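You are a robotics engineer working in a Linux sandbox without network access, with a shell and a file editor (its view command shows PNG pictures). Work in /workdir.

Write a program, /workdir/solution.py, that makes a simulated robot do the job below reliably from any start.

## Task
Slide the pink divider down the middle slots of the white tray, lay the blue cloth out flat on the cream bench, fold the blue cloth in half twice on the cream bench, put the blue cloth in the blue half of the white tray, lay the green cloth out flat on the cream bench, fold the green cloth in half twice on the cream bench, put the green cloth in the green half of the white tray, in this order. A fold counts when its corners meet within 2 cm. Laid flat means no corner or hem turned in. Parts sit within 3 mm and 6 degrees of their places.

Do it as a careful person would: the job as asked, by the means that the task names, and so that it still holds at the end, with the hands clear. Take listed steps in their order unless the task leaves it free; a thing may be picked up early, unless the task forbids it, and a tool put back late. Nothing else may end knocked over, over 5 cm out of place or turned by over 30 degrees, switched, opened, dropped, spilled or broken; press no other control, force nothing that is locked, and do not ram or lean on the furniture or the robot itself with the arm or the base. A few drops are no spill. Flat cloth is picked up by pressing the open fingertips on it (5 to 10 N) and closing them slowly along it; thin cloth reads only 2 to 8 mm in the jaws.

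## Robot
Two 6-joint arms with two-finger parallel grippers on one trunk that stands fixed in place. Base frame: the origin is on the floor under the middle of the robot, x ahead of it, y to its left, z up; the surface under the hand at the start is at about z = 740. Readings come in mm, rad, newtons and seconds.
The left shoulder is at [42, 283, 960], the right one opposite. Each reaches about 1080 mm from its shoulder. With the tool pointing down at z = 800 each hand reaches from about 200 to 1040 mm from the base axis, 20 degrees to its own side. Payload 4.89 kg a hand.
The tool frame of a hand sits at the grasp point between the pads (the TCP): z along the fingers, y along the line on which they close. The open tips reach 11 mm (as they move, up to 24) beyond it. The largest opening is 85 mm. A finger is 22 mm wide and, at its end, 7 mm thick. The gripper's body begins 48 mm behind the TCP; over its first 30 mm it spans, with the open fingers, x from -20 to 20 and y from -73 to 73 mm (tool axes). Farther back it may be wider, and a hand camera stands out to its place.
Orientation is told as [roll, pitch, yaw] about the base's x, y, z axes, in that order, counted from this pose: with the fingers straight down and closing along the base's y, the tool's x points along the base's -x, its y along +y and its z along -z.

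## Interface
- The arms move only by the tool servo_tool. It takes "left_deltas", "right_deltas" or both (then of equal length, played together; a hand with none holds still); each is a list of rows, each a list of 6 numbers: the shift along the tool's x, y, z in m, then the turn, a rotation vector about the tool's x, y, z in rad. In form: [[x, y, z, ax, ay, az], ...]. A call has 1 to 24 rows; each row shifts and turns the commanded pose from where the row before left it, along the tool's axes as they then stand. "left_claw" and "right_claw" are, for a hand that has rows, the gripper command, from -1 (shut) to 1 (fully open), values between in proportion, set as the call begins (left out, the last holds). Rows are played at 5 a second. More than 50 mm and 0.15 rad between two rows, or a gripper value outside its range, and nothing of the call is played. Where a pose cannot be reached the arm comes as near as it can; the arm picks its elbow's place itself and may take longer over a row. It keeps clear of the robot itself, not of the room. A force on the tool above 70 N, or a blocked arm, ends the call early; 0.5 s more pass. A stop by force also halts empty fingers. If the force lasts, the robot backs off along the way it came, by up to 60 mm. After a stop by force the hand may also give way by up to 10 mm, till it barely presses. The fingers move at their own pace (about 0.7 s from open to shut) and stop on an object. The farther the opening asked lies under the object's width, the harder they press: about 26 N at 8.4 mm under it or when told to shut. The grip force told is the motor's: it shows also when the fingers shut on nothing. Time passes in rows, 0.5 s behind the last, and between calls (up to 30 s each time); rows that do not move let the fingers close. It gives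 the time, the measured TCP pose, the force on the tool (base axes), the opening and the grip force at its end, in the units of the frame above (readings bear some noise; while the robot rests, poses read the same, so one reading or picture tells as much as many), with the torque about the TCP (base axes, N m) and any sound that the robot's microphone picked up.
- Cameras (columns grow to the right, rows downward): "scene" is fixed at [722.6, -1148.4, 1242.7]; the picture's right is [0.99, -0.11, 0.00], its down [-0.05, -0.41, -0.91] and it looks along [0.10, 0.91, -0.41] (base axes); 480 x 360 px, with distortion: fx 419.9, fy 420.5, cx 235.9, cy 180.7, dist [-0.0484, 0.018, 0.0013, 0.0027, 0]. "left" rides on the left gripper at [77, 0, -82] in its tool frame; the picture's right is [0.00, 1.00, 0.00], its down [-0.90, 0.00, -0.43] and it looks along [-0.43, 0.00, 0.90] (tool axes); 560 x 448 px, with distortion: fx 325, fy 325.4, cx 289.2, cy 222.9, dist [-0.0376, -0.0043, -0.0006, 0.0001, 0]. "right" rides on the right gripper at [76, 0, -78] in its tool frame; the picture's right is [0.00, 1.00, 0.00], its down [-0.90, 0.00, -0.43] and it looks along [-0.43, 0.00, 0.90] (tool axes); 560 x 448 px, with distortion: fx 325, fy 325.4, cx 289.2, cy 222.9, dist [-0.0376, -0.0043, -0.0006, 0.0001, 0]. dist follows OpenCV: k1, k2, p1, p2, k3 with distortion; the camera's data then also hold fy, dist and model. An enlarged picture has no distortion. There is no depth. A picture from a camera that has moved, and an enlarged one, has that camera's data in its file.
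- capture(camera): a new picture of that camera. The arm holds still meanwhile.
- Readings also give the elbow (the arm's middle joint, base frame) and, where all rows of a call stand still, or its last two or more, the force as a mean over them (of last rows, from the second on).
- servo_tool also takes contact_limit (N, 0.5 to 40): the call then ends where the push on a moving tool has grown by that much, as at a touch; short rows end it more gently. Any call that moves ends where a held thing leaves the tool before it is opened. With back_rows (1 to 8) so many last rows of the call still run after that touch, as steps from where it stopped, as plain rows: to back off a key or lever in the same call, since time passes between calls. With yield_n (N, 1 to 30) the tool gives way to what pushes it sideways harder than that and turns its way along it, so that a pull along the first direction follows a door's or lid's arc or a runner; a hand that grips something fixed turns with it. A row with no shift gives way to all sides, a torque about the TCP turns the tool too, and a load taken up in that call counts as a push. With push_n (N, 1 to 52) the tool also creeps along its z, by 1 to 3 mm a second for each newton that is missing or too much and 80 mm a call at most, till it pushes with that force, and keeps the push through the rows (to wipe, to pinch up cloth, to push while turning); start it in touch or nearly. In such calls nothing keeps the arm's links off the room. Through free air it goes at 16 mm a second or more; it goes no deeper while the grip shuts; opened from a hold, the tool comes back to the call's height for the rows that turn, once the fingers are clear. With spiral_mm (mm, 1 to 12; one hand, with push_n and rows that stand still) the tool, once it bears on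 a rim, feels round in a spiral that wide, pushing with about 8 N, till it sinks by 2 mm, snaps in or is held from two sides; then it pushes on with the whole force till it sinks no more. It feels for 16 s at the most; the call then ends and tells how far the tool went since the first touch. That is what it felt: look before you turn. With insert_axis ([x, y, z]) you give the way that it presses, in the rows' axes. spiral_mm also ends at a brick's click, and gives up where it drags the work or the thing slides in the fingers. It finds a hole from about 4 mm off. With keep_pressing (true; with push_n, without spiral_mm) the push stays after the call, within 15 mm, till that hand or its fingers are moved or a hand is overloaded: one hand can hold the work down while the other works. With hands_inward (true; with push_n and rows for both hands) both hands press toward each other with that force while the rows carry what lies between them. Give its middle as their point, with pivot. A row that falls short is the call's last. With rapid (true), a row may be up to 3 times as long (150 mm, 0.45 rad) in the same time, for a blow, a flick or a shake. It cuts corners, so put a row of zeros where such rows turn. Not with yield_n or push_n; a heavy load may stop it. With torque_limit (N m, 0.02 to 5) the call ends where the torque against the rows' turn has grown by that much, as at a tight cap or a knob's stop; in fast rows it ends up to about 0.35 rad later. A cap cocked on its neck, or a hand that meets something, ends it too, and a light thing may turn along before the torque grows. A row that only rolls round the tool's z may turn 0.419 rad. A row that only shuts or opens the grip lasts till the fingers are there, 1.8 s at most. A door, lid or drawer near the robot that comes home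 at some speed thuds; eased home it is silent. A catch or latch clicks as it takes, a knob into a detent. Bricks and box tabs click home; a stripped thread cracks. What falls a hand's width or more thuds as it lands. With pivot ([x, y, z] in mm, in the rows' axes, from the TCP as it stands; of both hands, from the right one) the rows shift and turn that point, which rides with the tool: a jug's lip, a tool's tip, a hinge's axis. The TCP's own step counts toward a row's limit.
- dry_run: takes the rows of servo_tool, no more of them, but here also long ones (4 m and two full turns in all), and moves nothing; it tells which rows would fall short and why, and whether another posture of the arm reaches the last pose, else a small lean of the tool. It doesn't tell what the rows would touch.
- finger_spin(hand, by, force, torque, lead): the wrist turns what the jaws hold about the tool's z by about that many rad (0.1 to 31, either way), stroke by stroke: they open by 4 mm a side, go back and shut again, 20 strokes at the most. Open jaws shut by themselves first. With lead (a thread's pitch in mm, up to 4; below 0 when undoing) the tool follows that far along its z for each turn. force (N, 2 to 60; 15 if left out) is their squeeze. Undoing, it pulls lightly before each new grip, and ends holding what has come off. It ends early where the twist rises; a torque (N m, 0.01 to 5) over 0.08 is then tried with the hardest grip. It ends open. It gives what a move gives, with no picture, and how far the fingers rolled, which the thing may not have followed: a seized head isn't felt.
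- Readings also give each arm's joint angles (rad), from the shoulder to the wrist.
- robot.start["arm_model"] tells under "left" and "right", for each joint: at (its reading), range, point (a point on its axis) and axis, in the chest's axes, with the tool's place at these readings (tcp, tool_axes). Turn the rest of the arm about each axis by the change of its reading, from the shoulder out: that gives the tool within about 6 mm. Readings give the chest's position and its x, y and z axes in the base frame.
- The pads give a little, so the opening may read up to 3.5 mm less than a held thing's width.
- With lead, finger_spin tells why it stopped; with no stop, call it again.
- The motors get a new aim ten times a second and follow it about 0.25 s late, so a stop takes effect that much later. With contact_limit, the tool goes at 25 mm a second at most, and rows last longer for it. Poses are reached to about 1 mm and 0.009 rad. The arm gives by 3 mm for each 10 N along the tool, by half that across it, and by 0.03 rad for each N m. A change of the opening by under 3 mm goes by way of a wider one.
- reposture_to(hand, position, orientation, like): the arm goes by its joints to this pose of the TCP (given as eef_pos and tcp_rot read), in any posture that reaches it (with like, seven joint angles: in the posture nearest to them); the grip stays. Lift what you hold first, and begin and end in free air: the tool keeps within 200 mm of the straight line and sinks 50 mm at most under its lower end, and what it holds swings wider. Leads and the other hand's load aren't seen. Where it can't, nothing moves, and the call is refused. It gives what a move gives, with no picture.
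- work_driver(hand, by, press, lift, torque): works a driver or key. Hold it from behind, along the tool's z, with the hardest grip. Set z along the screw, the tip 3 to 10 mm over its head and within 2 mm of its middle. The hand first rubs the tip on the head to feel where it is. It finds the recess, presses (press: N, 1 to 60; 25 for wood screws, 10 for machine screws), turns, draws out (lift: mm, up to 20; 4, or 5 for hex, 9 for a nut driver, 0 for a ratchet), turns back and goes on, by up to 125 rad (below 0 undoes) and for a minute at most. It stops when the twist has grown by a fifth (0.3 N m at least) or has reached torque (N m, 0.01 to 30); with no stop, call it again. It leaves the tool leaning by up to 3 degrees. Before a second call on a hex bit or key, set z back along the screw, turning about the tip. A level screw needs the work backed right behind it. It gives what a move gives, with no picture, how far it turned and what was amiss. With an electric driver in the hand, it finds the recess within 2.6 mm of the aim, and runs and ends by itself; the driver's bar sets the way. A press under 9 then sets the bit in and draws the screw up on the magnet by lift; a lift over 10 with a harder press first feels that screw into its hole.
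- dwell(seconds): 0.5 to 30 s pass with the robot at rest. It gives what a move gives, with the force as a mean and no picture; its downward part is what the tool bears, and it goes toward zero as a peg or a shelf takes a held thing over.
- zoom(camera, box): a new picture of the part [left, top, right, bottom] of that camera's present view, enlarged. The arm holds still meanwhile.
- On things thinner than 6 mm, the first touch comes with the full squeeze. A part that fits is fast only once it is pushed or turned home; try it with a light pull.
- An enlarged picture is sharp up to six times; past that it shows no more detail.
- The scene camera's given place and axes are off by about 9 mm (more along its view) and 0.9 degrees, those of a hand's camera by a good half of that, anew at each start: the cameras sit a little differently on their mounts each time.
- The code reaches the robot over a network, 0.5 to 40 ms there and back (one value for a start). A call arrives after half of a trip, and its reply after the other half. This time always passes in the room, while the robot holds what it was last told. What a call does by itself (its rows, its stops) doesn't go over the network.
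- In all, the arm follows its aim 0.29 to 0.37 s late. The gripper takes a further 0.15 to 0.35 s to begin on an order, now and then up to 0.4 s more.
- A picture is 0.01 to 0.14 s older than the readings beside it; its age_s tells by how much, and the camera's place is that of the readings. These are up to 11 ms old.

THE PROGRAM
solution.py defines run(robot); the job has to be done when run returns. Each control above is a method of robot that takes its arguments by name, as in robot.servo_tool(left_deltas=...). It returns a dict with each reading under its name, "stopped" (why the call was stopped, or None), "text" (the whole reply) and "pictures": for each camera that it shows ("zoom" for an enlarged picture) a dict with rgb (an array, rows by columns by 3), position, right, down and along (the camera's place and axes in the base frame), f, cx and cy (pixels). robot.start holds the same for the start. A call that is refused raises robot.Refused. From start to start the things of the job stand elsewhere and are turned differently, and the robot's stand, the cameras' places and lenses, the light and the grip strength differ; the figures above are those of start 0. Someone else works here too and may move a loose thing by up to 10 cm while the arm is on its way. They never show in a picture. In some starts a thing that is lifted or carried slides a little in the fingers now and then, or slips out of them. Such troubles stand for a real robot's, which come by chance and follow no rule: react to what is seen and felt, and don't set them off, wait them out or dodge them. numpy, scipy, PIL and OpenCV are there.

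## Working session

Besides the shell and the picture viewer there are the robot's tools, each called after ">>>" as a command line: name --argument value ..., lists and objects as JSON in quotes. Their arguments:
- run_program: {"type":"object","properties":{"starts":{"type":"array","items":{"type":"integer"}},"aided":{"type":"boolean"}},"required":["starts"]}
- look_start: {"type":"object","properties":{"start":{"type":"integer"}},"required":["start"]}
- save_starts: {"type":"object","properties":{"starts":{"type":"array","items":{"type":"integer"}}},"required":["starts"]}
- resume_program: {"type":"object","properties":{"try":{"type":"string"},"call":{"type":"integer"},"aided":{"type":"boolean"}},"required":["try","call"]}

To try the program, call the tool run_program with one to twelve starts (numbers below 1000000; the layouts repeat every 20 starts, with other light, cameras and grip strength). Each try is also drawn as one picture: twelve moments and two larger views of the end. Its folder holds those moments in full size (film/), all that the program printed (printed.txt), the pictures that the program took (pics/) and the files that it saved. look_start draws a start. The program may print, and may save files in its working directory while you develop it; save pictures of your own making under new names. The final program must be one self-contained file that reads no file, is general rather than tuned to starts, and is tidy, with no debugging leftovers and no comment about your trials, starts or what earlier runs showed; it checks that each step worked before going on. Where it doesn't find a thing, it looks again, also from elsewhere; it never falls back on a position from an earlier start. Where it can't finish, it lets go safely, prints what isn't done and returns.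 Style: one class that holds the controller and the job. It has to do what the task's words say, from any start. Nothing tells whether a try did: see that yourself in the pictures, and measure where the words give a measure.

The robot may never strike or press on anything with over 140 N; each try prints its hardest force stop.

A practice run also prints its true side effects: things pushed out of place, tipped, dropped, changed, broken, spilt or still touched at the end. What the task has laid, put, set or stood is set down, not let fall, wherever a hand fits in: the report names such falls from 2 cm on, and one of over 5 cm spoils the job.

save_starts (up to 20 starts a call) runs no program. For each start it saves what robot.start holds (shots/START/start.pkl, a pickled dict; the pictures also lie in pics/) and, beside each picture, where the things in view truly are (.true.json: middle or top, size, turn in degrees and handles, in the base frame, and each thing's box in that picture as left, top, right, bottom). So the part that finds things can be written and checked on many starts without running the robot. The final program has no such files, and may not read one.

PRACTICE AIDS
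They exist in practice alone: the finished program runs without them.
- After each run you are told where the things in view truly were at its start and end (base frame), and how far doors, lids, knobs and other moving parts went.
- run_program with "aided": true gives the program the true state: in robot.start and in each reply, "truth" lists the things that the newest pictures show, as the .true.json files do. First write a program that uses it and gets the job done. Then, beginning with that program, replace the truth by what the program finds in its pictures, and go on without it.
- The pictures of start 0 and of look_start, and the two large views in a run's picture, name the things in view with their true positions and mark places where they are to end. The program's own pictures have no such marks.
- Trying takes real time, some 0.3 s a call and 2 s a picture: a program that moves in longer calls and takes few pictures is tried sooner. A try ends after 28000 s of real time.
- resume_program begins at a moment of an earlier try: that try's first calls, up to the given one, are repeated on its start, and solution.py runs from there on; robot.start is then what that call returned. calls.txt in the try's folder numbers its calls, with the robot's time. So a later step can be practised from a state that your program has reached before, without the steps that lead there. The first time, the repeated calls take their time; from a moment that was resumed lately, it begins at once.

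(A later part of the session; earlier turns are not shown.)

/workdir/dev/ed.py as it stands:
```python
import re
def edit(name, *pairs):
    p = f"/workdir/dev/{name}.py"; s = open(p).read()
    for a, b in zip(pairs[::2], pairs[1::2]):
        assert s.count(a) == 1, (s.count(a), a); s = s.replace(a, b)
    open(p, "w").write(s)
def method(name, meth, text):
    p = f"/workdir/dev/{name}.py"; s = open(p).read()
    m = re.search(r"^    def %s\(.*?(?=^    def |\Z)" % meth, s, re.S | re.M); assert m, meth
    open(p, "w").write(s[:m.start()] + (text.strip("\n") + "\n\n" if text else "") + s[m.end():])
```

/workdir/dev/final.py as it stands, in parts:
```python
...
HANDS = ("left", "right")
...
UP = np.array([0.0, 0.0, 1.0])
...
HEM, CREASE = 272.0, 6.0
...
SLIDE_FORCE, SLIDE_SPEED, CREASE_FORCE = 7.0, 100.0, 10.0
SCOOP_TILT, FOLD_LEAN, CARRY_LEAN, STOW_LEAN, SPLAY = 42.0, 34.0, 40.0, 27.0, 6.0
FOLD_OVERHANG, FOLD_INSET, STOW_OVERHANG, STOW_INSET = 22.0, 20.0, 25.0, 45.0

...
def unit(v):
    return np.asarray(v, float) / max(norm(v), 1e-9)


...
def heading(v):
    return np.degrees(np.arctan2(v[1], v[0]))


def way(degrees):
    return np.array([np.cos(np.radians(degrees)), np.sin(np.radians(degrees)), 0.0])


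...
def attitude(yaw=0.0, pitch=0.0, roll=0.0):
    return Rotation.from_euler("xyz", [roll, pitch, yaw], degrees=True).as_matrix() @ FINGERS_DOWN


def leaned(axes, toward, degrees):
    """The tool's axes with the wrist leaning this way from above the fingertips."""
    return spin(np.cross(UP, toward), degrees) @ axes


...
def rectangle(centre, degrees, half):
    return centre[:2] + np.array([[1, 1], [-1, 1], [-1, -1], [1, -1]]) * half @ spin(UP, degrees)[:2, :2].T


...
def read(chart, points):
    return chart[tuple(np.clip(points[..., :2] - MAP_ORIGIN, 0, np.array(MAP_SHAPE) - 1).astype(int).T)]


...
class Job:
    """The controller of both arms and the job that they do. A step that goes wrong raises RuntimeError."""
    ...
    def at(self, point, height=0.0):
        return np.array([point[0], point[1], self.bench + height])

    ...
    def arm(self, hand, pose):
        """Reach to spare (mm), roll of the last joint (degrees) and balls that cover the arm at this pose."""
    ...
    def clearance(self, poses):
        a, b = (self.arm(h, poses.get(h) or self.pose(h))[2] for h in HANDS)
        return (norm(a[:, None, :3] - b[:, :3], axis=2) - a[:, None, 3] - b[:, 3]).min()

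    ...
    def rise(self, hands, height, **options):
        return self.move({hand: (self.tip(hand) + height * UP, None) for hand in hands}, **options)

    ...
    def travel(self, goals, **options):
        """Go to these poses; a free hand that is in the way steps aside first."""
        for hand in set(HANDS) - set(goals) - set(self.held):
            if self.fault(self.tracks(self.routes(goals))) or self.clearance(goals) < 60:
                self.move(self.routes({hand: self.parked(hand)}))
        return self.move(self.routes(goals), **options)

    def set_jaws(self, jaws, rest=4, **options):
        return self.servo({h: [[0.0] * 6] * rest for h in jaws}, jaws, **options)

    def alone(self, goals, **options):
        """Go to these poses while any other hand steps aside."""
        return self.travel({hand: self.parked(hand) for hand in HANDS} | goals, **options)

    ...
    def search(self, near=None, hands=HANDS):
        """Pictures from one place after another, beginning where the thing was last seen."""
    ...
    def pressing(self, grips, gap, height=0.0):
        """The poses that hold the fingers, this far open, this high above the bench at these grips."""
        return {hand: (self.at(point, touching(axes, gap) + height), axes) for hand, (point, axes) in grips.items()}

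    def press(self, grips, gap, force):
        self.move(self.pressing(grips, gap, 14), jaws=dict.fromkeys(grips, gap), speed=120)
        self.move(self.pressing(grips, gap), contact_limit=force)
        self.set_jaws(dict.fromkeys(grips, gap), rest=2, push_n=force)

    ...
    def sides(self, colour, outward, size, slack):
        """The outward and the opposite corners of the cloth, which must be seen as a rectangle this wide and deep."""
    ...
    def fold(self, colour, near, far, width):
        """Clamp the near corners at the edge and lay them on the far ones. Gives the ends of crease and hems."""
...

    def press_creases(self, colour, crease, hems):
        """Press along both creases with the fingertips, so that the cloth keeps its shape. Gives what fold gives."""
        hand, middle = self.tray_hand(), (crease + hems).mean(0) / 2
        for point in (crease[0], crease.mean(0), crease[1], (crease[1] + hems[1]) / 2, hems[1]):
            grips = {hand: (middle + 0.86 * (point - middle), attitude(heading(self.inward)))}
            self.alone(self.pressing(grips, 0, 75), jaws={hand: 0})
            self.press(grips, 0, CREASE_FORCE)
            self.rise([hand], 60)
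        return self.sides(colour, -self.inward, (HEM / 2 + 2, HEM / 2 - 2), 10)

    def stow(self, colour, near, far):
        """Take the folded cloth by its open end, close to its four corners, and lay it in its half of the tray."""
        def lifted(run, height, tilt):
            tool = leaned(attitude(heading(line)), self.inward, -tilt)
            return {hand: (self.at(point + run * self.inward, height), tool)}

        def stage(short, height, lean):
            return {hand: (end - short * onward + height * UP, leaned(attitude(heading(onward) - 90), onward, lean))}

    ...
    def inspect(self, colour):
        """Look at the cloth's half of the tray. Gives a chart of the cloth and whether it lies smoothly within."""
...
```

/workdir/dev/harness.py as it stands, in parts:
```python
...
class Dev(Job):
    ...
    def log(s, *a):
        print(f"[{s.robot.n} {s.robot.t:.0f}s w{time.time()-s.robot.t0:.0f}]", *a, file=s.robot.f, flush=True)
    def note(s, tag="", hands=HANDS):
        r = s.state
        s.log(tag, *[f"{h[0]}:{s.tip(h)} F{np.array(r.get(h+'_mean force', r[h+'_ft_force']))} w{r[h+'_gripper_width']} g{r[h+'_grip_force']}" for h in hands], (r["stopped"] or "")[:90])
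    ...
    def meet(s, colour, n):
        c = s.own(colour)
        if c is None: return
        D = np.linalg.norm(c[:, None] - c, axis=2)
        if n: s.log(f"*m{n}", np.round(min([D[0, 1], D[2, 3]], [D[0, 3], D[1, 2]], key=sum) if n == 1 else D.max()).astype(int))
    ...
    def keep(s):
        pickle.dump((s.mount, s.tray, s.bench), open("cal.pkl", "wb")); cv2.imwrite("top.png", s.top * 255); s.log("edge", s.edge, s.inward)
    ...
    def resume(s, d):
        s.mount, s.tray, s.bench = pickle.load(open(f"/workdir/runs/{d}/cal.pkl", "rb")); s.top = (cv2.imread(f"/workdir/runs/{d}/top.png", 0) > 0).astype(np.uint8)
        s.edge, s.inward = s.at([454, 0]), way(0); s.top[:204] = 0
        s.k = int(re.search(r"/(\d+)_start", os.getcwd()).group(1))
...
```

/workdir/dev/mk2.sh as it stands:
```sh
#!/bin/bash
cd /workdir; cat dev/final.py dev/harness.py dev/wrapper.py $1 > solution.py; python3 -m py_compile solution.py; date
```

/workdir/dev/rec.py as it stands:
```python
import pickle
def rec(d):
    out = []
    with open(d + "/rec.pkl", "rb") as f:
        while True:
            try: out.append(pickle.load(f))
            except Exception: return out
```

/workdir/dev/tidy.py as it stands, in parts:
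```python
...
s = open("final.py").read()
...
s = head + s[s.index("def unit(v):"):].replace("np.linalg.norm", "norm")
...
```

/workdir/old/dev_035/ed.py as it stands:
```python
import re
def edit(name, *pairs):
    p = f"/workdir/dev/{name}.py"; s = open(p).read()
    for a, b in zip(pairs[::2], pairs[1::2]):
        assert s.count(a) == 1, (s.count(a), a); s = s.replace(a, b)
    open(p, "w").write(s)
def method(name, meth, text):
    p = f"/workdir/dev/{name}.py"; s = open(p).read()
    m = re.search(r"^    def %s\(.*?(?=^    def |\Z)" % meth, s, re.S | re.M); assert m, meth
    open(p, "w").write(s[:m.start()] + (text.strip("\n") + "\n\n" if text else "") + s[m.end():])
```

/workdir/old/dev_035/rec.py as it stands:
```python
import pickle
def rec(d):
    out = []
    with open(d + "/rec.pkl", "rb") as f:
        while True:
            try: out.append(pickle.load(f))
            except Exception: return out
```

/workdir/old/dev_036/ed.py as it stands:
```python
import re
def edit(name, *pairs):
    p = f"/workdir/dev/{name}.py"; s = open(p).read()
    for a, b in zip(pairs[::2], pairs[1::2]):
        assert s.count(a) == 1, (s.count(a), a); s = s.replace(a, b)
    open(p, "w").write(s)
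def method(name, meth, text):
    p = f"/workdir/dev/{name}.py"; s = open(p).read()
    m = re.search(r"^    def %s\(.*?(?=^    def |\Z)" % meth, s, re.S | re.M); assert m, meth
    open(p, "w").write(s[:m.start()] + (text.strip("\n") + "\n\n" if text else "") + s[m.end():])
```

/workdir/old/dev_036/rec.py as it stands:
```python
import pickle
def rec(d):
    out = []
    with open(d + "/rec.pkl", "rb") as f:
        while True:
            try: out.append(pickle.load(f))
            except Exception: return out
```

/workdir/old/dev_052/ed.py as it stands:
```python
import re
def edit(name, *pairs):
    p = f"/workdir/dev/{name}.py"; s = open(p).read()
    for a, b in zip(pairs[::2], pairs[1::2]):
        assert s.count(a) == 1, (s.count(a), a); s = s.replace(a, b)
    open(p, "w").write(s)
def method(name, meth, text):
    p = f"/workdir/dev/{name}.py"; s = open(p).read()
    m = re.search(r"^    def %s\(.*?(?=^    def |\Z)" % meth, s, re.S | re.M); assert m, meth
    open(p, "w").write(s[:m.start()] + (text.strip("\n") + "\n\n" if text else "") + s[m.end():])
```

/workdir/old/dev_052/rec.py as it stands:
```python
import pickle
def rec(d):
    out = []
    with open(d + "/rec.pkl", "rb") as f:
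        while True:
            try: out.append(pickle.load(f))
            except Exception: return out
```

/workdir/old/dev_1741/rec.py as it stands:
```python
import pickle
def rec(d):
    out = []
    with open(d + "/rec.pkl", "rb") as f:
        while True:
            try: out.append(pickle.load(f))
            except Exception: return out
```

View /workdir/view/s.png

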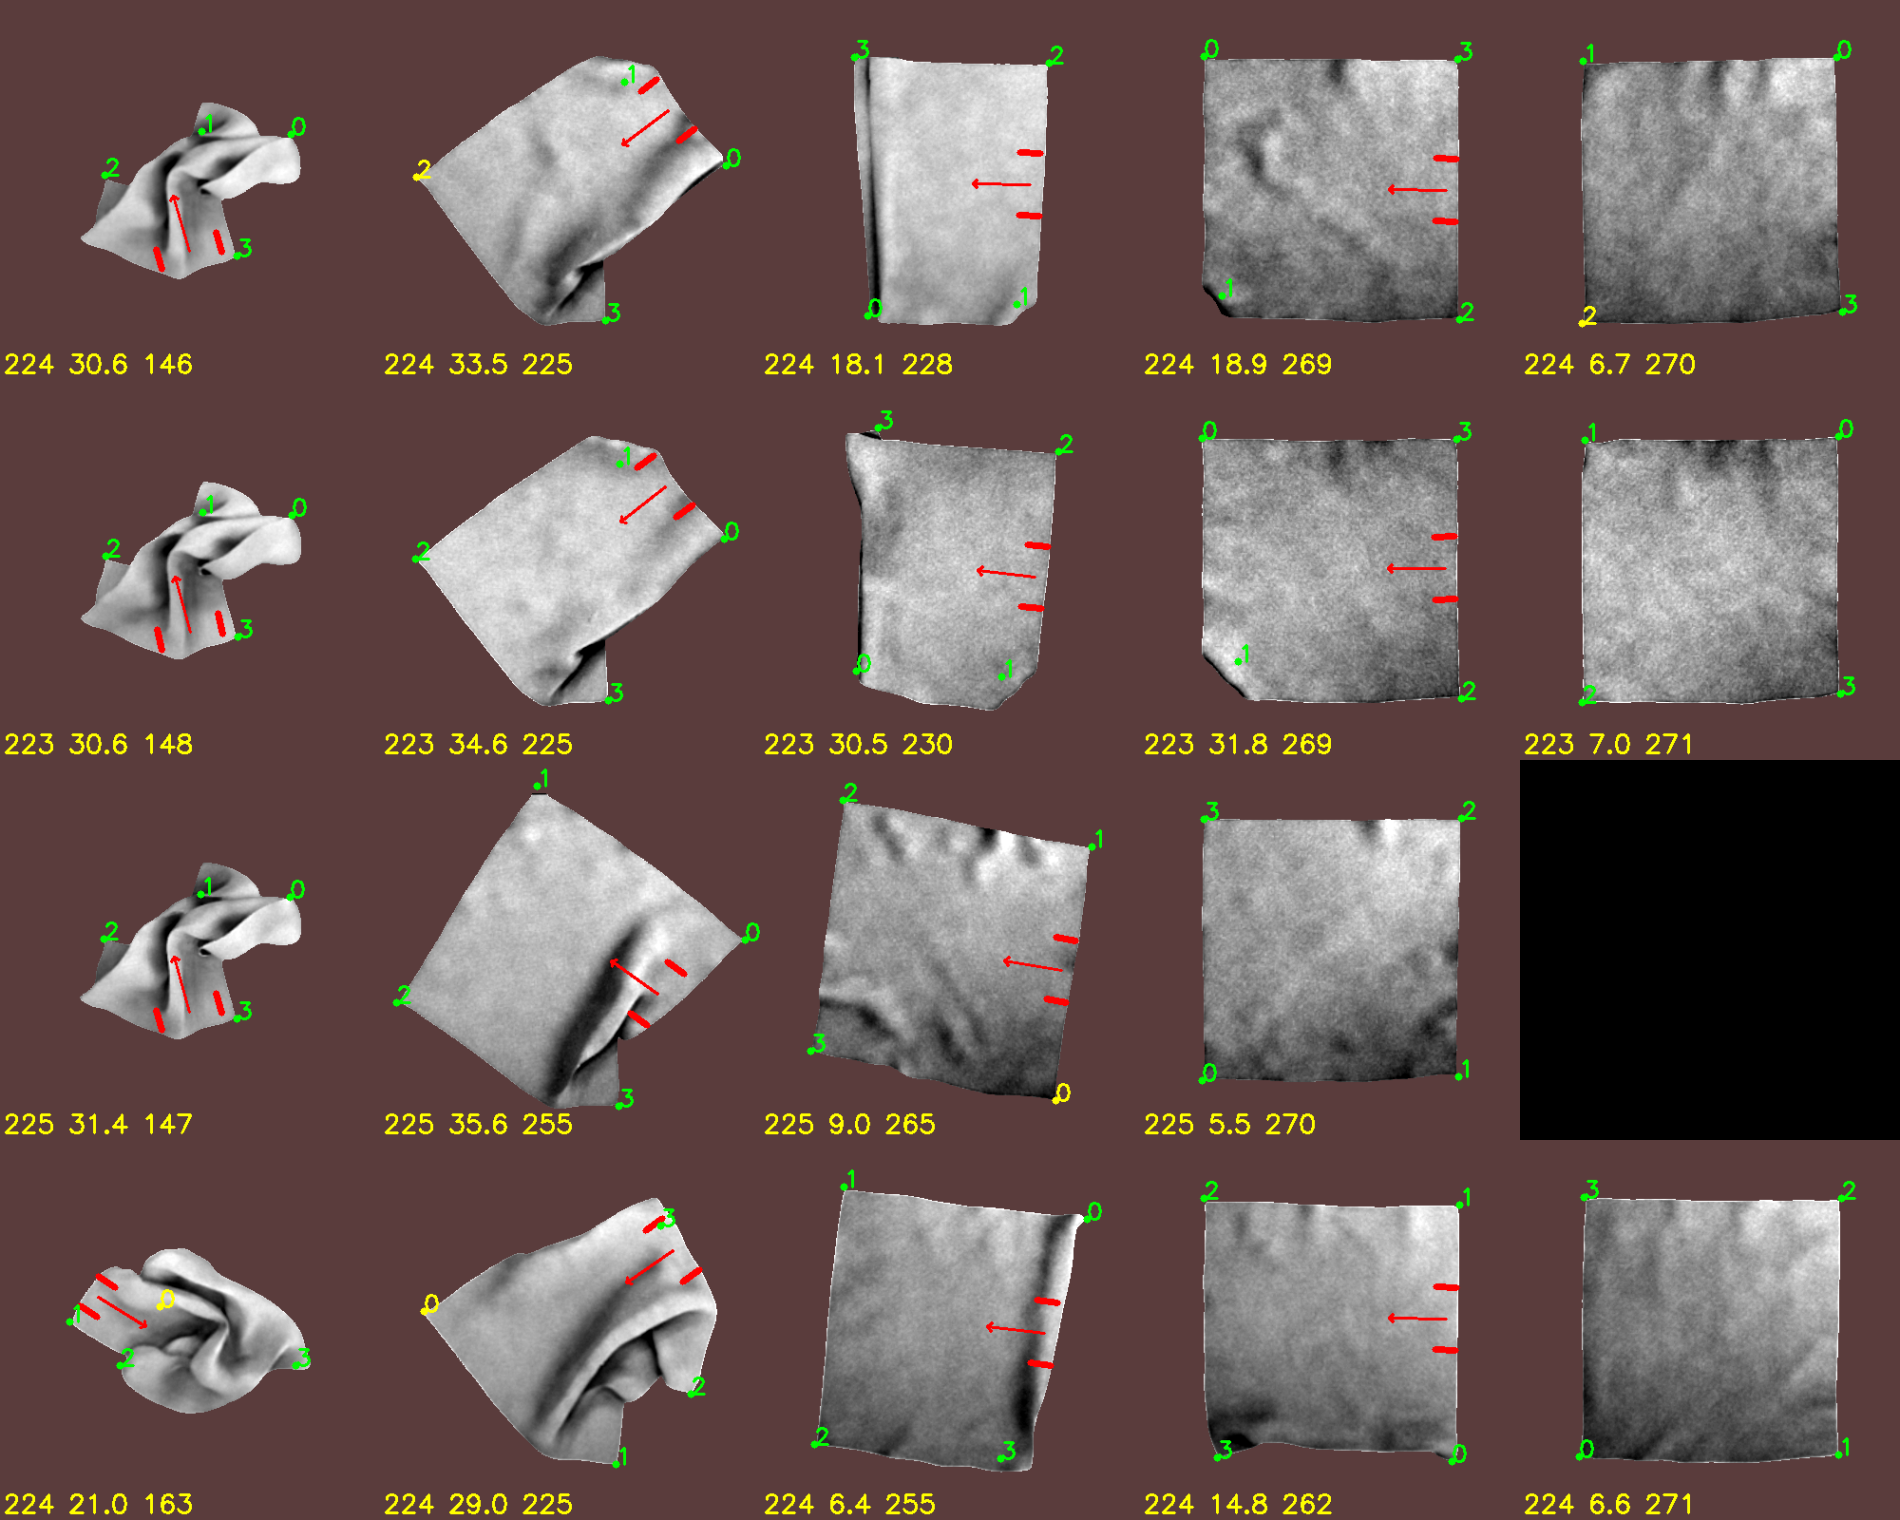

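```bash
cd /workdir/dev; cat > track.py <<'E'
import sys; sys.path.insert(0,'/workdir/dev')
from rec import rec
import numpy as np
from scipy.spatial.transform import Rotation
np.set_printoptions(precision=0,suppress=True,linewidth=200)
d="/workdir/runs/"+sys.argv[1]; a,b=int(sys.argv[2]),int(sys.argv[3]); col=sys.argv[4]; ks=[int(k) for k in sys.argv[5]]
for n,name,kw,r,p in rec(d):
    if a<=n<=b:
        t={t["name"]:t for t in r.get("truth") or []}.get(col+" cloth")
        tips=[(np.array(r[h+"_eef_pos"])+24*(Rotation.from_euler("xyz",r[h+"_tcp_rot"]).as_matrix()@[0,0,-1])).astype(int).tolist()+[r[h+"_gripper_width"]] for h in ("left","right")] if "left_eef_pos" in r else ""
        print(n,name[:4],tips,t and np.array(t["own_corners"])[ks].astype(int).tolist())
E
python3 track.py 059_start224 143 172 blue 10; echo; python3 track.py 053_start223 150 170 blue 10
```

```text
143 serv [[398, 429, 971, 85.2], [764, -67, 800, 59.9]] [[499, -201, 741], [495, 66, 741]]
144 serv [[399, 430, 970, 85.2], [698, -65, 1093, 84.9]] [[499, -201, 741], [495, 66, 741]]
145 capt  [[499, -201, 741], [495, 66, 741]]
146 serv [[399, 428, 970, 85.2], [637, -68, 838, 80.0]] [[499, -201, 741], [495, 66, 741]]
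147 capt  [[499, -201, 741], [495, 66, 741]]
148 serv [[399, 428, 970, 85.2], [635, -66, 741, 80.0]] [[499, -201, 741], [495, 66, 741]]
149 serv [[399, 428, 970, 85.2], [637, -66, 730, 80.0]] [[499, -201, 741], [495, 66, 741]]
150 serv [[399, 428, 970, 85.2], [637, -67, 729, 81.3]] [[499, -201, 741], [495, 66, 741]]
151 serv [[399, 428, 970, 85.2], [570, 0, 729, 80.7]] [[446, -133, 724], [435, 136, 732]]
152 serv [[400, 428, 970, 85.2], [569, 1, 797, 80.0]] [[446, -133, 723], [435, 136, 732]]
153 serv [[401, 429, 970, 85.2], [626, -2, 1093, 85.2]] [[446, -133, 723], [435, 136, 732]]
154 capt  [[446, -133, 723], [435, 136, 732]]
155 serv [[469, 112, 784, 85.2], [472, -120, 790, 85.2]] [[446, -133, 723], [435, 136, 732]]
156 capt  [[446, -133, 723], [435, 136, 732]]
157 serv [[472, 114, 719, 85.2], [474, -111, 717, 85.2]] [[446, -133, 723], [435, 136, 732]]
158 serv [[493, 113, 716, 85.2], [491, -115, 716, 85.2]] [[446, -133, 723], [435, 136, 732]]
159 serv [[493, 114, 759, 85.2], [491, -115, 757, 85.2]] [[449, -130, 743], [442, 134, 764]]
160 serv [[474, 113, 758, 55.2], [475, -116, 760, 55.0]] [[449, -130, 750], [442, 132, 766]]
161 serv [[464, 115, 755, 25.0], [464, -117, 756, 25.4]] [[448, -130, 757], [457, 134, 764]]
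162 serv [[460, 114, 751, 1.8], [460, -116, 751, 1.4]] [[458, -117, 753], [451, 134, 763]]
163 serv [[581, 114, 850, 1.8], [582, -121, 847, 1.4]] [[582, -123, 851], [583, 134, 865]]
164 serv [[684, 114, 755, 1.8], [686, -118, 756, 1.4]] [[688, -120, 760], [693, 133, 768]]
165 serv [[684, 114, 755, 19.6], [686, -118, 756, 19.5]] [[683, -110, 765], [697, 135, 756]]
166 serv [[701, 117, 823, 19.6], [704, -121, 827, 19.5]] [[698, -121, 755], [701, 136, 741]]
167 serv [[398, 427, 975, 19.6], [632, 1, 1094, 85.4]] [[698, -121, 755], [701, 136, 741]]
168 capt  [[698, -121, 755], [701, 136, 741]]
169 serv [[401, 431, 970, 19.6], [639, -7, 835, 80.6]] [[698, -121, 755], [701, 136, 741]]
170 capt  [[698, -121, 755], [701, 136, 741]]
171 serv [[401, 431, 970, 19.6], [639, -1, 742, 80.6]] [[698, -121, 755], [701, 136, 741]]
172 serv [[401, 431, 970, 19.6], [641, -2, 730, 80.6]] [[699, -121, 755], [701, 136, 741]]

150 serv [[400, 430, 970, 85.2], [637, -68, 729, 80.2]] [[499, -201, 741], [495, 66, 742]]
151 serv [[400, 430, 970, 85.2], [570, 0, 729, 80.2]] [[445, -135, 726], [433, 134, 730]]
152 serv [[400, 430, 970, 85.2], [569, 0, 796, 79.9]] [[445, -135, 725], [433, 134, 730]]
153 serv [[625, 0, 1091, 85.2], [399, -428, 971, 79.9]] [[445, -135, 725], [433, 134, 730]]
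154 capt  [[445, -135, 725], [433, 134, 730]]
155 serv [[471, 113, 791, 85.2], [471, -121, 788, 85.0]] [[445, -135, 725], [433, 134, 730]]
156 capt  [[445, -135, 725], [433, 134, 730]]
157 serv [[473, 112, 715, 85.2], [471, -118, 717, 85.0]] [[445, -135, 725], [433, 134, 730]]
158 serv [[492, 112, 717, 85.2], [492, -118, 717, 85.0]] [[445, -135, 725], [433, 134, 730]]
159 serv [[493, 113, 759, 85.2], [492, -118, 758, 85.0]] [[445, -135, 749], [442, 132, 766]]
160 serv [[475, 114, 759, 55.3], [475, -119, 760, 55.0]] [[445, -134, 754], [449, 130, 767]]
161 serv [[464, 113, 755, 25.5], [463, -120, 755, 24.9]] [[449, -133, 755], [455, 126, 774]]
162 serv [[461, 113, 752, 1.8], [460, -120, 752, 1.5]] [[453, -133, 762], [447, 131, 769]]
163 serv [[580, 115, 851, 1.8], [584, -119, 850, 1.5]] [[586, -131, 863], [582, 132, 872]]
164 serv [[683, 115, 753, 1.8], [693, -117, 753, 1.5]] [[701, -130, 764], [696, 133, 772]]
165 serv [[682, 115, 753, 19.2], [693, -117, 753, 19.5]] [[697, -118, 770], [702, 133, 765]]
166 serv [[701, 118, 825, 19.2], [711, -121, 825, 19.5]] [[704, -123, 764], [709, 136, 742]]
167 serv [[399, 429, 970, 19.2], [631, -3, 1094, 85.5]] [[704, -123, 764], [709, 136, 742]]
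168 capt  [[704, -123, 764], [709, 136, 742]]
169 serv [[400, 430, 970, 19.2], [640, 0, 833, 80.4]] [[704, -123, 764], [709, 136, 742]]
170 capt  [[704, -123, 764], [709, 136, 742]]
```

```bash
cd /workdir/dev; cat > presses.py <<'E'
import sys,glob,re; sys.path.insert(0,'/workdir/dev')
from rec import rec
import numpy as np
np.set_printoptions(precision=0,suppress=True,linewidth=200)
sp=lambda c: np.linalg.norm(c[:,None]-c,axis=2).max()
for d in sorted(glob.glob("/workdir/runs/"+sys.argv[1])):
    R=rec(d); marks={}; col="blue"
    for l in open(d+"/log.txt"):
        if "*green" in l: col="green"
        if "*m2" in l: marks.setdefault(col,[]).append(int(l[1:].split()[0]))
    for col,m in marks.items():
        m=m[-3:]; out=[]; last=None
        for n,name,kw,r,p in R:
            t={t["name"]:t for t in r.get("truth") or []}.get(col+" cloth")
            if t and m[0]<=n<=m[-1]:
                c=np.array(t["own_corners"]); s="%.0f/%.0f"%(sp(c),t["top_z"]-740)
                if n in m: out.append("["+s+"]")
                elif last and "push_n" in last and "push_n" not in kw: out.append(s)
            last=kw
        print(d[-3:],col[0],m," ".join(out))
E
python3 presses.py '059_*'
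```

```text
224 b [193, 220, 250] [25/28] 27/21 27/21 27/21 27/21 27/21 [27/21] 27/21 [27/32]
224 g [400, 427, 458] [6/15] 6/13 6/14 6/14 6/14 6/14 [6/14] 12/13 [5/18]
225 b [174, 201, 231] [9/27] 9/27 9/27 8/18 9/18 9/13 [9/13] 12/11 [10/19]
225 g [352, 379, 410] [9/15] 9/14 9/13 9/14 9/13 8/13 [8/13] 13/12 [8/18]
226 b [153, 180, 211] [10/18] 10/18 9/18 9/18 9/18 9/12 [9/12] 11/11 [10/19]
226 g [331, 358, 388] [8/13] 8/13 9/13 9/13 9/13 9/12 [9/12] 11/11 [9/18]
227 b [193, 220, 250] [7/18] 7/17 8/16 8/14 7/14 7/14 [7/14] 12/13 [6/21]
227 g [349, 376, 406] [13/16] 13/13 12/15 12/15 12/14 12/11 [12/11] 12/11 [9/18]
228 b [195, 222, 253] [10/18] 10/18 10/18 10/13 10/13 10/13 [10/13] 14/12 [12/21]
228 g [355, 382, 413] [14/23] 13/25 12/26 12/25 13/23 12/19 [12/19] 9/12 [9/23]
229 b [161, 188, 219] [9/26] 9/26 9/26 9/26 10/17 10/12 [10/12] 11/10 [11/26]
229 g [463, 490, 520] [11/27] 11/27 11/26 13/26 19/23 21/16 [21/16] 23/17 [27/22]
230 b [193, 220, 250] [7/19] 7/19 7/18 7/16 7/16 7/13 [7/13] 10/13 [6/20]
230 g [350, 377, 407] [9/18] 9/19 8/21 8/17 8/17 8/14 [8/14] 12/13 [12/25]
231 b [195, 222, 252] [8/15] 8/15 8/14 9/14 9/14 9/14 [9/14] 11/12 [10/19]
231 g [349, 376, 406] [12/34] 12/35 14/29 12/28 13/27 13/20 [13/20] 18/17 [13/25]
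232 b [193, 220, 251] [6/16] 6/15 6/15 6/15 6/15 6/15 [6/15] 10/14 [13/20]
232 g [348, 375, 405] [9/28] 9/28 9/28 9/28 9/25 9/21 [9/21] 14/15 [10/28]
233 b [193, 220, 250] [9/16] 9/16 9/15 9/15 9/15 9/15 [9/15] 13/14 [11/21]
233 g [350, 377, 407] [11/22] 11/22 9/25 9/25 9/21 9/18 [9/18] 12/12 [11/18]
234 b [204, 231, 261] [11/19] 11/16 11/14 11/14 11/14 11/14 [11/14] 10/13 [10/18]
234 g [385, 412, 443] [7/14] 7/11 7/12 7/12 7/12 7/12 [7/12] 13/11 [7/19]
235 b [154, 181, 212] [15/18] 15/16 15/17 14/18 14/17 14/13 [14/13] 13/13 [9/17]
235 g [311, 338, 368] [11/15] 11/15 11/16 11/16 11/15 11/13 [11/13] 9/12 [7/18]
```

```bash
cd /workdir/dev; cat > g3.py <<'E'
def boot(s, d):
    s.resume(d)
    m = re.search(r"edge \[(.*?)\] \[(.*?)\]", open(f"/workdir/runs/{d}/log.txt").read()); s.edge = np.array(m.group(1).split(), float); s.inward = unit(s.edge * [1, 1, 0])
def held_creases(self, colour, crease, hems):
    middle, line = (crease + hems).mean(0) / 2, np.cross(UP, self.inward)
    tools = {"left": leaned(attitude(heading(-line)), line, 15), "right": attitude(heading(line))}
    points = hems[0], hems[1], (crease[1] + hems[1]) / 2, crease[1], crease.mean(0), crease[0]
    for hand, point in zip(["left"] + 5 * ["right"], points):
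        grips = {hand: (middle + 0.86 * (point - middle), tools[hand])}
        self.travel(self.pressing(grips, 0, 75), jaws={hand: 0})
        self.press(grips, 0, CREASE_FORCE)
        if hand == "left":
            self.held[hand] = colour; self.set_jaws({hand: 0}, rest=2, push_n=6, keep_pressing=True)
        else:
            self.rise([hand], 60)
        self.note(); self.meet(colour, 2)
    self.rise(["left"], 60); self.held.clear()
    return self.sides(colour, -self.inward, (HEM / 2 + 2, HEM / 2 - 2), 10)
def main(s):
    global FOLD_INSET
    boot(s, f"059_start{s.no}")
    if s.no == 229:
        col = s.col = "green"; s.things[col] = rectangle(np.array([660, 0]), 0, 68)
        crease, hems = s.sides(col, -s.inward, (138, 132), 10)
        if s.k % 2 == 0: crease, hems = held_creases(s, col, crease, hems)
    else:
        col = "blue"; t = np.array(s.robot.truth.get("green cloth", {"corners": [[740, 150, 0], [900, 150, 0], [900, 340, 0], [740, 340, 0]]})["corners"]); s.things["green"] = t; s.things[col] = rectangle(np.array([570, 0]), 0, 136)
        near, far = s.sides(col, -s.inward, (272, 268), 22)
        FOLD_INSET = [32, 44][s.k % 2]
        crease, hems = s.fold(col, far + [272 * unit(a - b) for a, b in zip(near, far)], far, HEM)
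        crease, hems = s.fold(col, *np.stack([hems, crease], 1), HEM / 2)
        crease, hems = held_creases(s, col, crease, hems)
    s.stow(col, hems[::-1], crease[::-1]); s.inspect(col)
E
./mk2.sh dev/g3.py
```

```text
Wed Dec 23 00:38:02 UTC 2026
```

>>> resume_program --try "059_start229" --call 463 --aided true

```text
start 229: the program ran to its end; ended at 727 s after 28 calls; force stops 0; side effects: green wiper is still touched; picture: runs/060_start229/film.png
truly, at the start (base frame, mm): pink divider middle [888.0, -93.0, 769.0], turned -53.0 degrees; blue cloth middle [591.0, 192.0, 758.0], its own corners [[541.0, 289.0, 742.0], [538.0, 195.0, 741.0], [585.0, 93.0, 741.0], [669.0, 233.0, 742.0]], 31% lying open; cream bench top [768.0, -76.0, 740.0], turned -90.0 degrees; blue half of the white tray top [582.0, -386.0, 743.0], turned -90.0 degrees; green cloth middle [808.0, 244.0, 755.0], its own corners [[793.0, 214.0, 745.0], [809.0, 119.0, 741.0], [855.0, 172.0, 741.0], [855.0, 356.0, 741.0]], 37% lying open; green half of the white tray top [774.0, -386.0, 743.0], turned -90.0 degrees; white cloth tray middle [678.0, -386.0, 758.0], turned -90.0 degrees; wooden stand middle [888.0, -93.0, 749.0], turned -53.0 degrees
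truly, at the end (base frame, mm): pink divider middle [678.0, -385.0, 769.0], turned -90.0 degrees; blue cloth middle [576.0, -387.0, 747.0], its own corners [[512.0, -326.0, 747.0], [516.0, -318.0, 746.0], [518.0, -317.0, 745.0], [516.0, -322.0, 745.0]], 27% lying open; cream bench top [768.0, -76.0, 740.0], turned -90.0 degrees; blue half of the white tray top [582.0, -385.0, 743.0], turned -90.0 degrees; green cloth middle [655.0, -1.0, 743.0], its own corners [[712.0, 69.0, 740.0], [716.0, 58.0, 742.0], [714.0, 65.0, 741.0], [715.0, 64.0, 740.0]], 26% lying open; green half of the white tray top [774.0, -385.0, 743.0], turned -90.0 degrees; wooden stand middle [888.0, -93.0, 749.0], turned -53.0 degrees; white cloth tray middle [678.0, -385.0, 758.0], turned -90.0 degrees
```

>>> resume_program --try "059_start229" --call 463 --aided true

```text
start 229: the program ran to its end; ended at 749 s after 32 calls; force stops 0; side effects: none; picture: runs/061_start229/film.png
truly, at the start (base frame, mm): pink divider middle [888.0, -93.0, 769.0], turned -53.0 degrees; blue cloth middle [591.0, 192.0, 758.0], its own corners [[541.0, 289.0, 742.0], [538.0, 195.0, 741.0], [585.0, 93.0, 741.0], [669.0, 233.0, 742.0]], 31% lying open; cream bench top [768.0, -76.0, 740.0], turned -90.0 degrees; blue half of the white tray top [582.0, -386.0, 743.0], turned -90.0 degrees; green cloth middle [808.0, 244.0, 755.0], its own corners [[793.0, 214.0, 745.0], [809.0, 119.0, 741.0], [855.0, 172.0, 741.0], [855.0, 356.0, 741.0]], 37% lying open; green half of the white tray top [774.0, -386.0, 743.0], turned -90.0 degrees; white cloth tray middle [678.0, -386.0, 758.0], turned -90.0 degrees; wooden stand middle [888.0, -93.0, 749.0], turned -53.0 degrees
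truly, at the end (base frame, mm): pink divider middle [678.0, -385.0, 769.0], turned -90.0 degrees; blue cloth middle [576.0, -387.0, 747.0], its own corners [[512.0, -326.0, 747.0], [516.0, -318.0, 746.0], [518.0, -317.0, 745.0], [516.0, -322.0, 745.0]], 27% lying open; cream bench top [768.0, -76.0, 740.0], turned -90.0 degrees; blue half of the white tray top [582.0, -385.0, 743.0], turned -90.0 degrees; green cloth middle [772.0, -384.0, 748.0], its own corners [[703.0, -326.0, 751.0], [717.0, -319.0, 752.0], [709.0, -318.0, 746.0], [711.0, -320.0, 745.0]], 27% lying open; green half of the white tray top [774.0, -385.0, 743.0], turned -90.0 degrees; white cloth tray middle [678.0, -385.0, 758.0], turned -90.0 degrees; wooden stand middle [888.0, -93.0, 749.0], turned -53.0 degrees; orange club t-shirt middle [671.0, 648.0, 785.0], its own corners (two of the hem, then the upper outer ends) [[630.0, 577.0, 742.0], [657.0, 615.0, 741.0], [790.0, 589.0, 745.0], [702.0, 582.0, 744.0]], the middle of its top edge [697.0, 645.0, 841.0], 14% lying open
```

>>> resume_program --try "059_start224" --call 154 --aided true

```text
start 224: the program ran to its end; ended at 322 s after 66 calls; force stops 0; side effects: blue wiper is still touched; picture: runs/062_start224/film.png
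truly, at the start (base frame, mm): pink divider middle [907.0, -119.0, 769.0], turned -115.0 degrees; blue cloth middle [591.0, 192.0, 758.0], its own corners [[541.0, 290.0, 742.0], [538.0, 196.0, 741.0], [584.0, 94.0, 741.0], [669.0, 233.0, 742.0]], 31% lying open; cream bench top [768.0, -76.0, 740.0], turned -90.0 degrees; blue half of the white tray top [582.0, -386.0, 743.0], turned -90.0 degrees; green cloth middle [808.0, 245.0, 755.0], its own corners [[793.0, 214.0, 745.0], [809.0, 119.0, 741.0], [855.0, 172.0, 741.0], [855.0, 357.0, 741.0]], 37% lying open; green half of the white tray top [774.0, -386.0, 743.0], turned -90.0 degrees; white cloth tray middle [678.0, -386.0, 758.0], turned -90.0 degrees; wooden stand middle [907.0, -119.0, 749.0], turned -115.0 degrees
truly, at the end (base frame, mm): pink divider middle [678.0, -383.0, 769.0], turned -90.0 degrees; blue cloth middle [654.0, 4.0, 743.0], its own corners [[726.0, 64.0, 740.0], [722.0, 63.0, 740.0], [723.0, 60.0, 740.0], [720.0, 63.0, 741.0]], 27% lying open; cream bench top [768.0, -76.0, 740.0], turned -90.0 degrees; blue half of the white tray top [582.0, -384.0, 743.0], turned -90.0 degrees; green cloth middle [808.0, 245.0, 755.0], its own corners [[793.0, 214.0, 745.0], [809.0, 119.0, 741.0], [855.0, 172.0, 741.0], [855.0, 357.0, 741.0]], 37% lying open; green half of the white tray top [774.0, -384.0, 743.0], turned -90.0 degrees; wooden stand middle [909.0, -120.0, 749.0], turned -115.0 degrees; white cloth tray middle [678.0, -384.0, 758.0], turned -90.0 degrees
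```

>>> resume_program --try "059_start224" --call 154 --aided true

```text
start 224: the program ran to its end; ended at 323 s after 66 calls; force stops 0; side effects: blue wiper is still touched; picture: runs/063_start224/film.png
truly, at the start (base frame, mm): pink divider middle [907.0, -119.0, 769.0], turned -115.0 degrees; blue cloth middle [591.0, 192.0, 758.0], its own corners [[541.0, 290.0, 742.0], [538.0, 196.0, 741.0], [584.0, 94.0, 741.0], [669.0, 233.0, 742.0]], 31% lying open; cream bench top [768.0, -76.0, 740.0], turned -90.0 degrees; blue half of the white tray top [582.0, -386.0, 743.0], turned -90.0 degrees; green cloth middle [808.0, 245.0, 755.0], its own corners [[793.0, 214.0, 745.0], [809.0, 119.0, 741.0], [855.0, 172.0, 741.0], [855.0, 357.0, 741.0]], 37% lying open; green half of the white tray top [774.0, -386.0, 743.0], turned -90.0 degrees; white cloth tray middle [678.0, -386.0, 758.0], turned -90.0 degrees; wooden stand middle [907.0, -119.0, 749.0], turned -115.0 degrees
truly, at the end (base frame, mm): pink divider middle [678.0, -383.0, 769.0], turned -90.0 degrees; blue cloth middle [657.0, 2.0, 743.0], its own corners [[731.0, 61.0, 740.0], [722.0, 63.0, 740.0], [723.0, 60.0, 740.0], [723.0, 63.0, 741.0]], 28% lying open; cream bench top [768.0, -76.0, 740.0], turned -90.0 degrees; blue half of the white tray top [582.0, -384.0, 743.0], turned -90.0 degrees; green cloth middle [808.0, 245.0, 755.0], its own corners [[793.0, 214.0, 745.0], [809.0, 119.0, 741.0], [855.0, 172.0, 741.0], [855.0, 357.0, 741.0]], 37% lying open; green half of the white tray top [774.0, -384.0, 743.0], turned -90.0 degrees; wooden stand middle [909.0, -120.0, 749.0], turned -115.0 degrees; white cloth tray middle [678.0, -384.0, 758.0], turned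 -90.0 degrees
```

```bash
cd /workdir; for d in runs/06[0-3]_*; do echo $d; grep -v quad $d/log.txt | cut -c1-190; done
```

```text
runs/060_start229
[2 693s w5]   TRUE look [[712, 69, 746], [715, 58, 746], [713, 67, 742], [714, 65, 741]] 0.27 767.0 [11.4 10.   2.4  6.7]
[2 693s w5] *m2 11
[7 701s w18]  l:[706.8  57.5 743.9] F[0.  0.4 6.8] w0.0 g16.0 r:[ 398.7 -429.1  970.5] F[-0.2 -0.2  0.2] w85.0 g0.0 
[7 701s w18] *m2 11
[12 710s w53]  l:[706.9  57.4 743.8] F[-0.9  0.5  5.6] w0.0 g16.8 r:[712.3 -61.4 797.7] F[ 0.1  0.3 -0.9] w0.0 g18.1 
[12 710s w53] *m2 11
[17 715s w79]  l:[706.8  57.8 743.8] F[-0.3 -0.7  5.3] w0.0 g16.3 r:[655.9 -62.5 798. ] F[-0.1  0.3  0.1] w0.0 g18.6 
[17 715s w79] *m2 12
[22 721s w102]  l:[706.9  57.6 743.8] F[ 0.5 -0.5  5.8] w0.0 g16.2 r:[600.1 -63.8 797.5] F[0.7 0.6 0.7] w0.0 g18.0 
[22 721s w102] *m2 12
[27 726s w122]  l:[706.9  57.5 743.8] F[-0.2 -0.5  4.9] w0.0 g16.0 r:[594.6  -4.  799. ] F[-0.4  0.6  0.7] w0.0 g18.4 
[27 726s w122] *m2 11
[28 727s w126] CRASH move:291 < press:916 < held_creases:1385 < main:1399 < run:1335 RuntimeError('the hands would meet')
runs/061_start229
[2 694s w5]   TRUE look [[712, 69, 746], [715, 58, 746], [713, 67, 742], [714, 65, 741]] 0.27 767.0 [11.4 10.   2.4  6.7]
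[2 694s w5] *m2 11
[12 715s w76]   TRUE look [[434, -71, 743], [431, -58, 742], [433, -67, 739], [432, -65, 736]] 0.26 765.0 [13.4  9.7  3.7  9.4]
[22 729s w112] pinched r:[461.2 -26.3 752.7] F[0.8 0.  1.2] w3.1 g23.0 
[26 740s w159]   TRUE  [[704, -340, 774], [718, -341, 776], [711, -336, 771], [713, -332, 767]] 0.24 776.0 [14.2  9.9  6.  13.9]
[32 749s w173]   TRUE look [[703, -326, 751], [717, -319, 752], [709, -318, 746], [711, -320, 745]] 0.27 770.0 [15.7 10.   3.  11.7]
[32 749s w173] *m2 16
[32 749s w173] *seen 1.0 0 True
runs/062_start224
[2 227s w4]   TRUE look [[435, 136, 732], [446, -133, 723], [705, -140, 744], [702, 132, 741]] 0.98 747.0 [269.4 259.9 272.  267.2]
[10 238s w19] pinched l:[460.4 102.1 752.8] F[-0.1  0.  -0.8] w1.4 g30.1 r:[ 461.6 -105.3  752.5] F[-0.2 -0.4  0. ] w1.7 g30.2 
[12 243s w37]   TRUE  [[698, 134, 765], [702, -136, 773], [714, -141, 744], [703, 132, 741]] 0.51 773.0 [270.1  31.8 273.2  24.6]
[16 249s w51]   TRUE look [[705, 135, 742], [712, -131, 759], [714, -141, 744], [702, 132, 741]] 0.51 759.0 [266.6  18.1 273.3   4.4]
[16 249s w51] *m1 [ 4 18]
[25 264s w81]   TRUE look [[435, 69, 735], [701, 61, 759], [711, 63, 743], [438, 67, 735]] 0.52 759.0 [267.2  19.  273.1   3.6]
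[33 276s w111] pinched l:[460.2  48.  752.2] F[ 0.   0.3 -0.9] w2.0 g30.2 r:[461.7 -48.5 753. ] F[-0.2  0.4  0.4] w1.7 g29.7 
[35 281s w135]   TRUE  [[709, 68, 770], [716, 62, 754], [723, 61, 743], [707, 66, 768]] 0.26 772.0 [18.5 13.1 30.1  3.5]
[41 289s w153]   TRUE look [[725, 64, 746], [721, 64, 744], [722, 61, 742], [719, 63, 746]] 0.27 755.0 [4.5 3.7 5.4 6.1]
[41 289s w153] *m2 6
[46 297s w164]  l:[715.   54.  744.7] F[-0.8  0.7  7.4] w0.1 g22.5 r:[ 398.9 -430.4  971.1] F[0.2 0.1 0. ] w20.1 g0.0 
[46 297s w164] *m2 6
[51 306s w192]  l:[714.9  54.  744.8] F[ 0.9 -0.8  6.5] w0.1 g22.6 r:[707.4 -62.  797.6] F[-0.4  0.   0.1] w0.0 g23.2 
[51 306s w192] *m2 6
[56 311s w210]  l:[715.3  54.1 744.8] F[-0.4 -0.7  5.4] w0.1 g23.1 r:[646.  -56.6 796.7] F[ 0.4 -0.7  0.7] w0.0 g23.3 
[56 311s w210] *m2 6
[61 317s w231]  l:[715.3  54.  744.8] F[-1.7  0.   5.6] w0.1 g22.9 r:[589.  -54.1 798.8] F[0.9 0.7 0.5] w0.0 g23.0 
[61 317s w231] *m2 6
[66 322s w251]  l:[715.4  54.1 744.7] F[ 0.  -0.5  7.6] w0.1 g23.0 r:[592.1   5.7 799.3] F[-0.3  0.3 -0.4] w0.0 g23.1 
[66 322s w251] *m2 6
[66 322s w251] CRASH move:291 < travel:323 < held_creases:1384 < main:1406 < run:1335 RuntimeError('the hands would meet')
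runs/063_start224
[2 227s w4]   TRUE look [[435, 136, 732], [446, -133, 723], [705, -140, 744], [702, 132, 741]] 0.98 747.0 [269.4 259.9 272.  267.2]
[10 238s w27] pinched l:[460.2  90.5 752.3] F[-0.3 -0.9  0.4] w1.7 g30.3 r:[461.9 -93.  752.1] F[-0.3  0.6  0.3] w1.8 g29.8 
[12 243s w46]   TRUE  [[696, 138, 763], [694, -132, 777], [714, -141, 744], [703, 133, 741]] 0.52 777.0 [270.4  39.6 274.2  23.6]
[16 249s w57]   TRUE look [[702, 138, 741], [712, -130, 758], [713, -141, 743], [703, 133, 741]] 0.52 758.0 [268.7  18.6 274.2   5.1]
[16 249s w57] *m1 [ 5 19]
[25 264s w84]   TRUE look [[434, 66, 736], [701, 61, 758], [712, 62, 743], [439, 67, 737]] 0.53 758.0 [268.   18.6 273.1   5.2]
[33 276s w108] pinched l:[460.   48.4 752.5] F[ 0.1 -0.6  0.5] w2.1 g29.7 r:[461.1 -48.5 752.4] F[-1.  -1.2  0. ] w2.0 g29.8 
[35 281s w133]   TRUE  [[713, 64, 770], [715, 62, 752], [722, 61, 743], [709, 66, 766]] 0.26 772.0 [18.2 11.4 26.9  6. ]
[41 291s w155]   TRUE look [[730, 62, 745], [721, 63, 743], [722, 61, 741], [722, 63, 745]] 0.27 759.0 [9.3 3.  4.5 8.1]
[41 291s w155] *m2 9
[46 299s w172]  l:[720.3  53.1 744.5] F[-0.3  0.9  7.3] w0.0 g24.5 r:[ 399.2 -431.2  973.4] F[0.  0.1 0.1] w85.4 g0.1 
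[46 299s w172] *m2 9
[51 306s w202]  l:[720.3  53.1 744.6] F[-0.6  0.3  6.8] w0.0 g24.2 r:[712.2 -64.  797.4] F[-0.8 -0.1  0. ] w0.2 g24.1 
[51 306s w202] *m2 9
[56 312s w224]  l:[720.6  53.2 744.6] F[-0.6 -0.8  4.3] w0.0 g24.1 r:[651.5 -58.3 796.2] F[-0.2 -0.5  0.4] w0.2 g24.1 
[56 312s w224] *m2 9
[61 317s w245]  l:[720.4  53.2 744.6] F[ 0.3 -0.1  6.1] w0.0 g23.9 r:[596.3 -58.6 798.5] F[0.2 0.  0.3] w0.2 g24.3 
[61 317s w245] *m2 9
[66 323s w264]  l:[720.3  53.2 744.6] F[0.2 0.8 5.4] w0.0 g23.8 r:[597.4   2.6 799. ] F[ 0.1 -0.1 -0.3] w0.2 g24.0 
[66 323s w264] *m2 9
[66 323s w264] CRASH move:291 < travel:323 < held_creases:1384 < main:1406 < run:1335 RuntimeError('the hands would meet')
```

```bash
cd /workdir/dev; cat > t11.py <<'E'
import sys; sys.path.insert(0,'/workdir/dev')
from final import *
from rec import rec
class R: start=rec("/workdir/runs/060_start229")[0][3]
j=Job(R); line=way(90)
for ly in (-90,-60,-120,-150):
  for lean,to in ((15,90),(25,90),(35,90),(25,45),(25,0)):
    out=[]
    for ry in (90,45,0):
        w=[]
        for y0 in (-80,0,80):
            mid=j.at([655,y0]); L=(mid+[58,58,4],leaned(attitude(ly),way(to),lean))
            for p in ([58,-58],[0,-58],[-58,-58],[-58,0],[-58,58]):
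                for h in (0,40,75): w.append(j.clearance({"left":L,"right":(mid+[*p,h],attitude(ry))}))
        out.append(round(min(w)))
    print(ly,lean,to,out,np.round(j.arm("left",L)[:2]))
E
python3 t11.py
```

```text
-90 15 90 [-16, -13, -13] [241. -82.]
-90 25 90 [-3, 13, 17] [254. -86.]
-90 35 90 [8, 23, 23] [264. -90.]
-90 25 45 [10, 25, 25] [161. -87.]
-90 25 0 [14, 25, 18] [ 99. -80.]
-60 15 90 [-20, -13, -13] [241. -52.]
-60 25 90 [-16, 12, 6] [254. -56.]
-60 35 90 [-6, 14, 14] [264. -60.]
-60 25 45 [10, 25, 25] [161. -57.]
-60 25 0 [18, 22, -1] [ 99. -50.]
-120 15 90 [-13, -13, -13] [ 241. -112.]
-120 25 90 [13, 24, 24] [ 254. -116.]
-120 35 90 [25, 37, 35] [ 264. -120.]
-120 25 45 [24, 25, 25] [ 161. -117.]
-120 25 0 [22, 24, 10] [  99. -110.]
-150 15 90 [-13, -13, -13] [ 241. -142.]
-150 25 90 [10, 24, 22] [ 254. -146.]
-150 35 90 [26, 31, 34] [ 264. -150.]
-150 25 45 [25, 25, 24] [ 161. -147.]
-150 25 0 [26, 26, 13] [  99. -140.]
```

```bash
cd /workdir/dev; python3 - <<'E'
from ed import *
method("final","press_creases",'''    def press_creases(self, colour, crease, hems):
        """Hold the four corners down and press along both creases, so that the folds keep. Gives what fold gives."""
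        line, middle = np.cross(UP, self.inward), (crease + hems).mean(0) / 2
        rim = np.vstack([hems, (hems[1] + crease[1]) / 2, np.linspace(crease[1], crease[0], 3)])
        corners, *points = middle + 0.86 * (rim - middle)
        hold = {"left": (corners - 10 * line, leaned(attitude(heading(-line)), line, 25))}
        self.alone(self.pressing(hold, 0, 75), jaws=dict.fromkeys(HANDS, 0))
        self.press(hold, 0, SLIDE_FORCE, keep_pressing=True)
        self.held["left"] = colour
        for point in points:
            grips = {"right": (point, attitude(heading(self.inward)))}
            self.travel(self.pressing(grips, 0, 75))
            self.press(grips, 0, CREASE_FORCE)
            self.rise(["right"], 60)
        self.rise(["left"], 60)
        del self.held["left"]
        return self.sides(colour, -self.inward, (HEM / 2 + 2, HEM / 2 - 2), 10)
''')
edit("final","def press(self, grips, gap, force):","def press(self, grips, gap, force, **options):","rest=2, push_n=force)","rest=2, push_n=force, **options)","22.0, 20.0, 25.0, 45.0","22.0, 32.0, 25.0, 45.0")
E
grep -n -A20 "def press_creases" final.py | head -24; ./mk2.sh
```

```text
1146:    def press_creases(self, colour, crease, hems):
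1147-        """Hold the four corners down and press along both creases, so that the folds keep. Gives what fold gives."""
1148-        line, middle = np.cross(UP, self.inward), (crease + hems).mean(0) / 2
1149-        rim = np.vstack([hems, (hems[1] + crease[1]) / 2, np.linspace(crease[1], crease[0], 3)])
1150-        corners, *points = middle + 0.86 * (rim - middle)
1151-        hold = {"left": (corners - 10 * line, leaned(attitude(heading(-line)), line, 25))}
1152-        self.alone(self.pressing(hold, 0, 75), jaws=dict.fromkeys(HANDS, 0))
1153-        self.press(hold, 0, SLIDE_FORCE, keep_pressing=True)
1154-        self.held["left"] = colour
1155-        for point in points:
1156-            grips = {"right": (point, attitude(heading(self.inward)))}
1157-            self.travel(self.pressing(grips, 0, 75))
1158-            self.press(grips, 0, CREASE_FORCE)
1159-            self.rise(["right"], 60)
1160-        self.rise(["left"], 60)
1161-        del self.held["left"]
1162-        return self.sides(colour, -self.inward, (HEM / 2 + 2, HEM / 2 - 2), 10)
1163-
1164-    def stow(self, colour, near, far):
1165-        """Take the folded cloth by its open end, close to its four corners, and lay it in its half of the tray."""
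1166-        def lifted(run, height, tilt):
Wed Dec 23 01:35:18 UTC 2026
```

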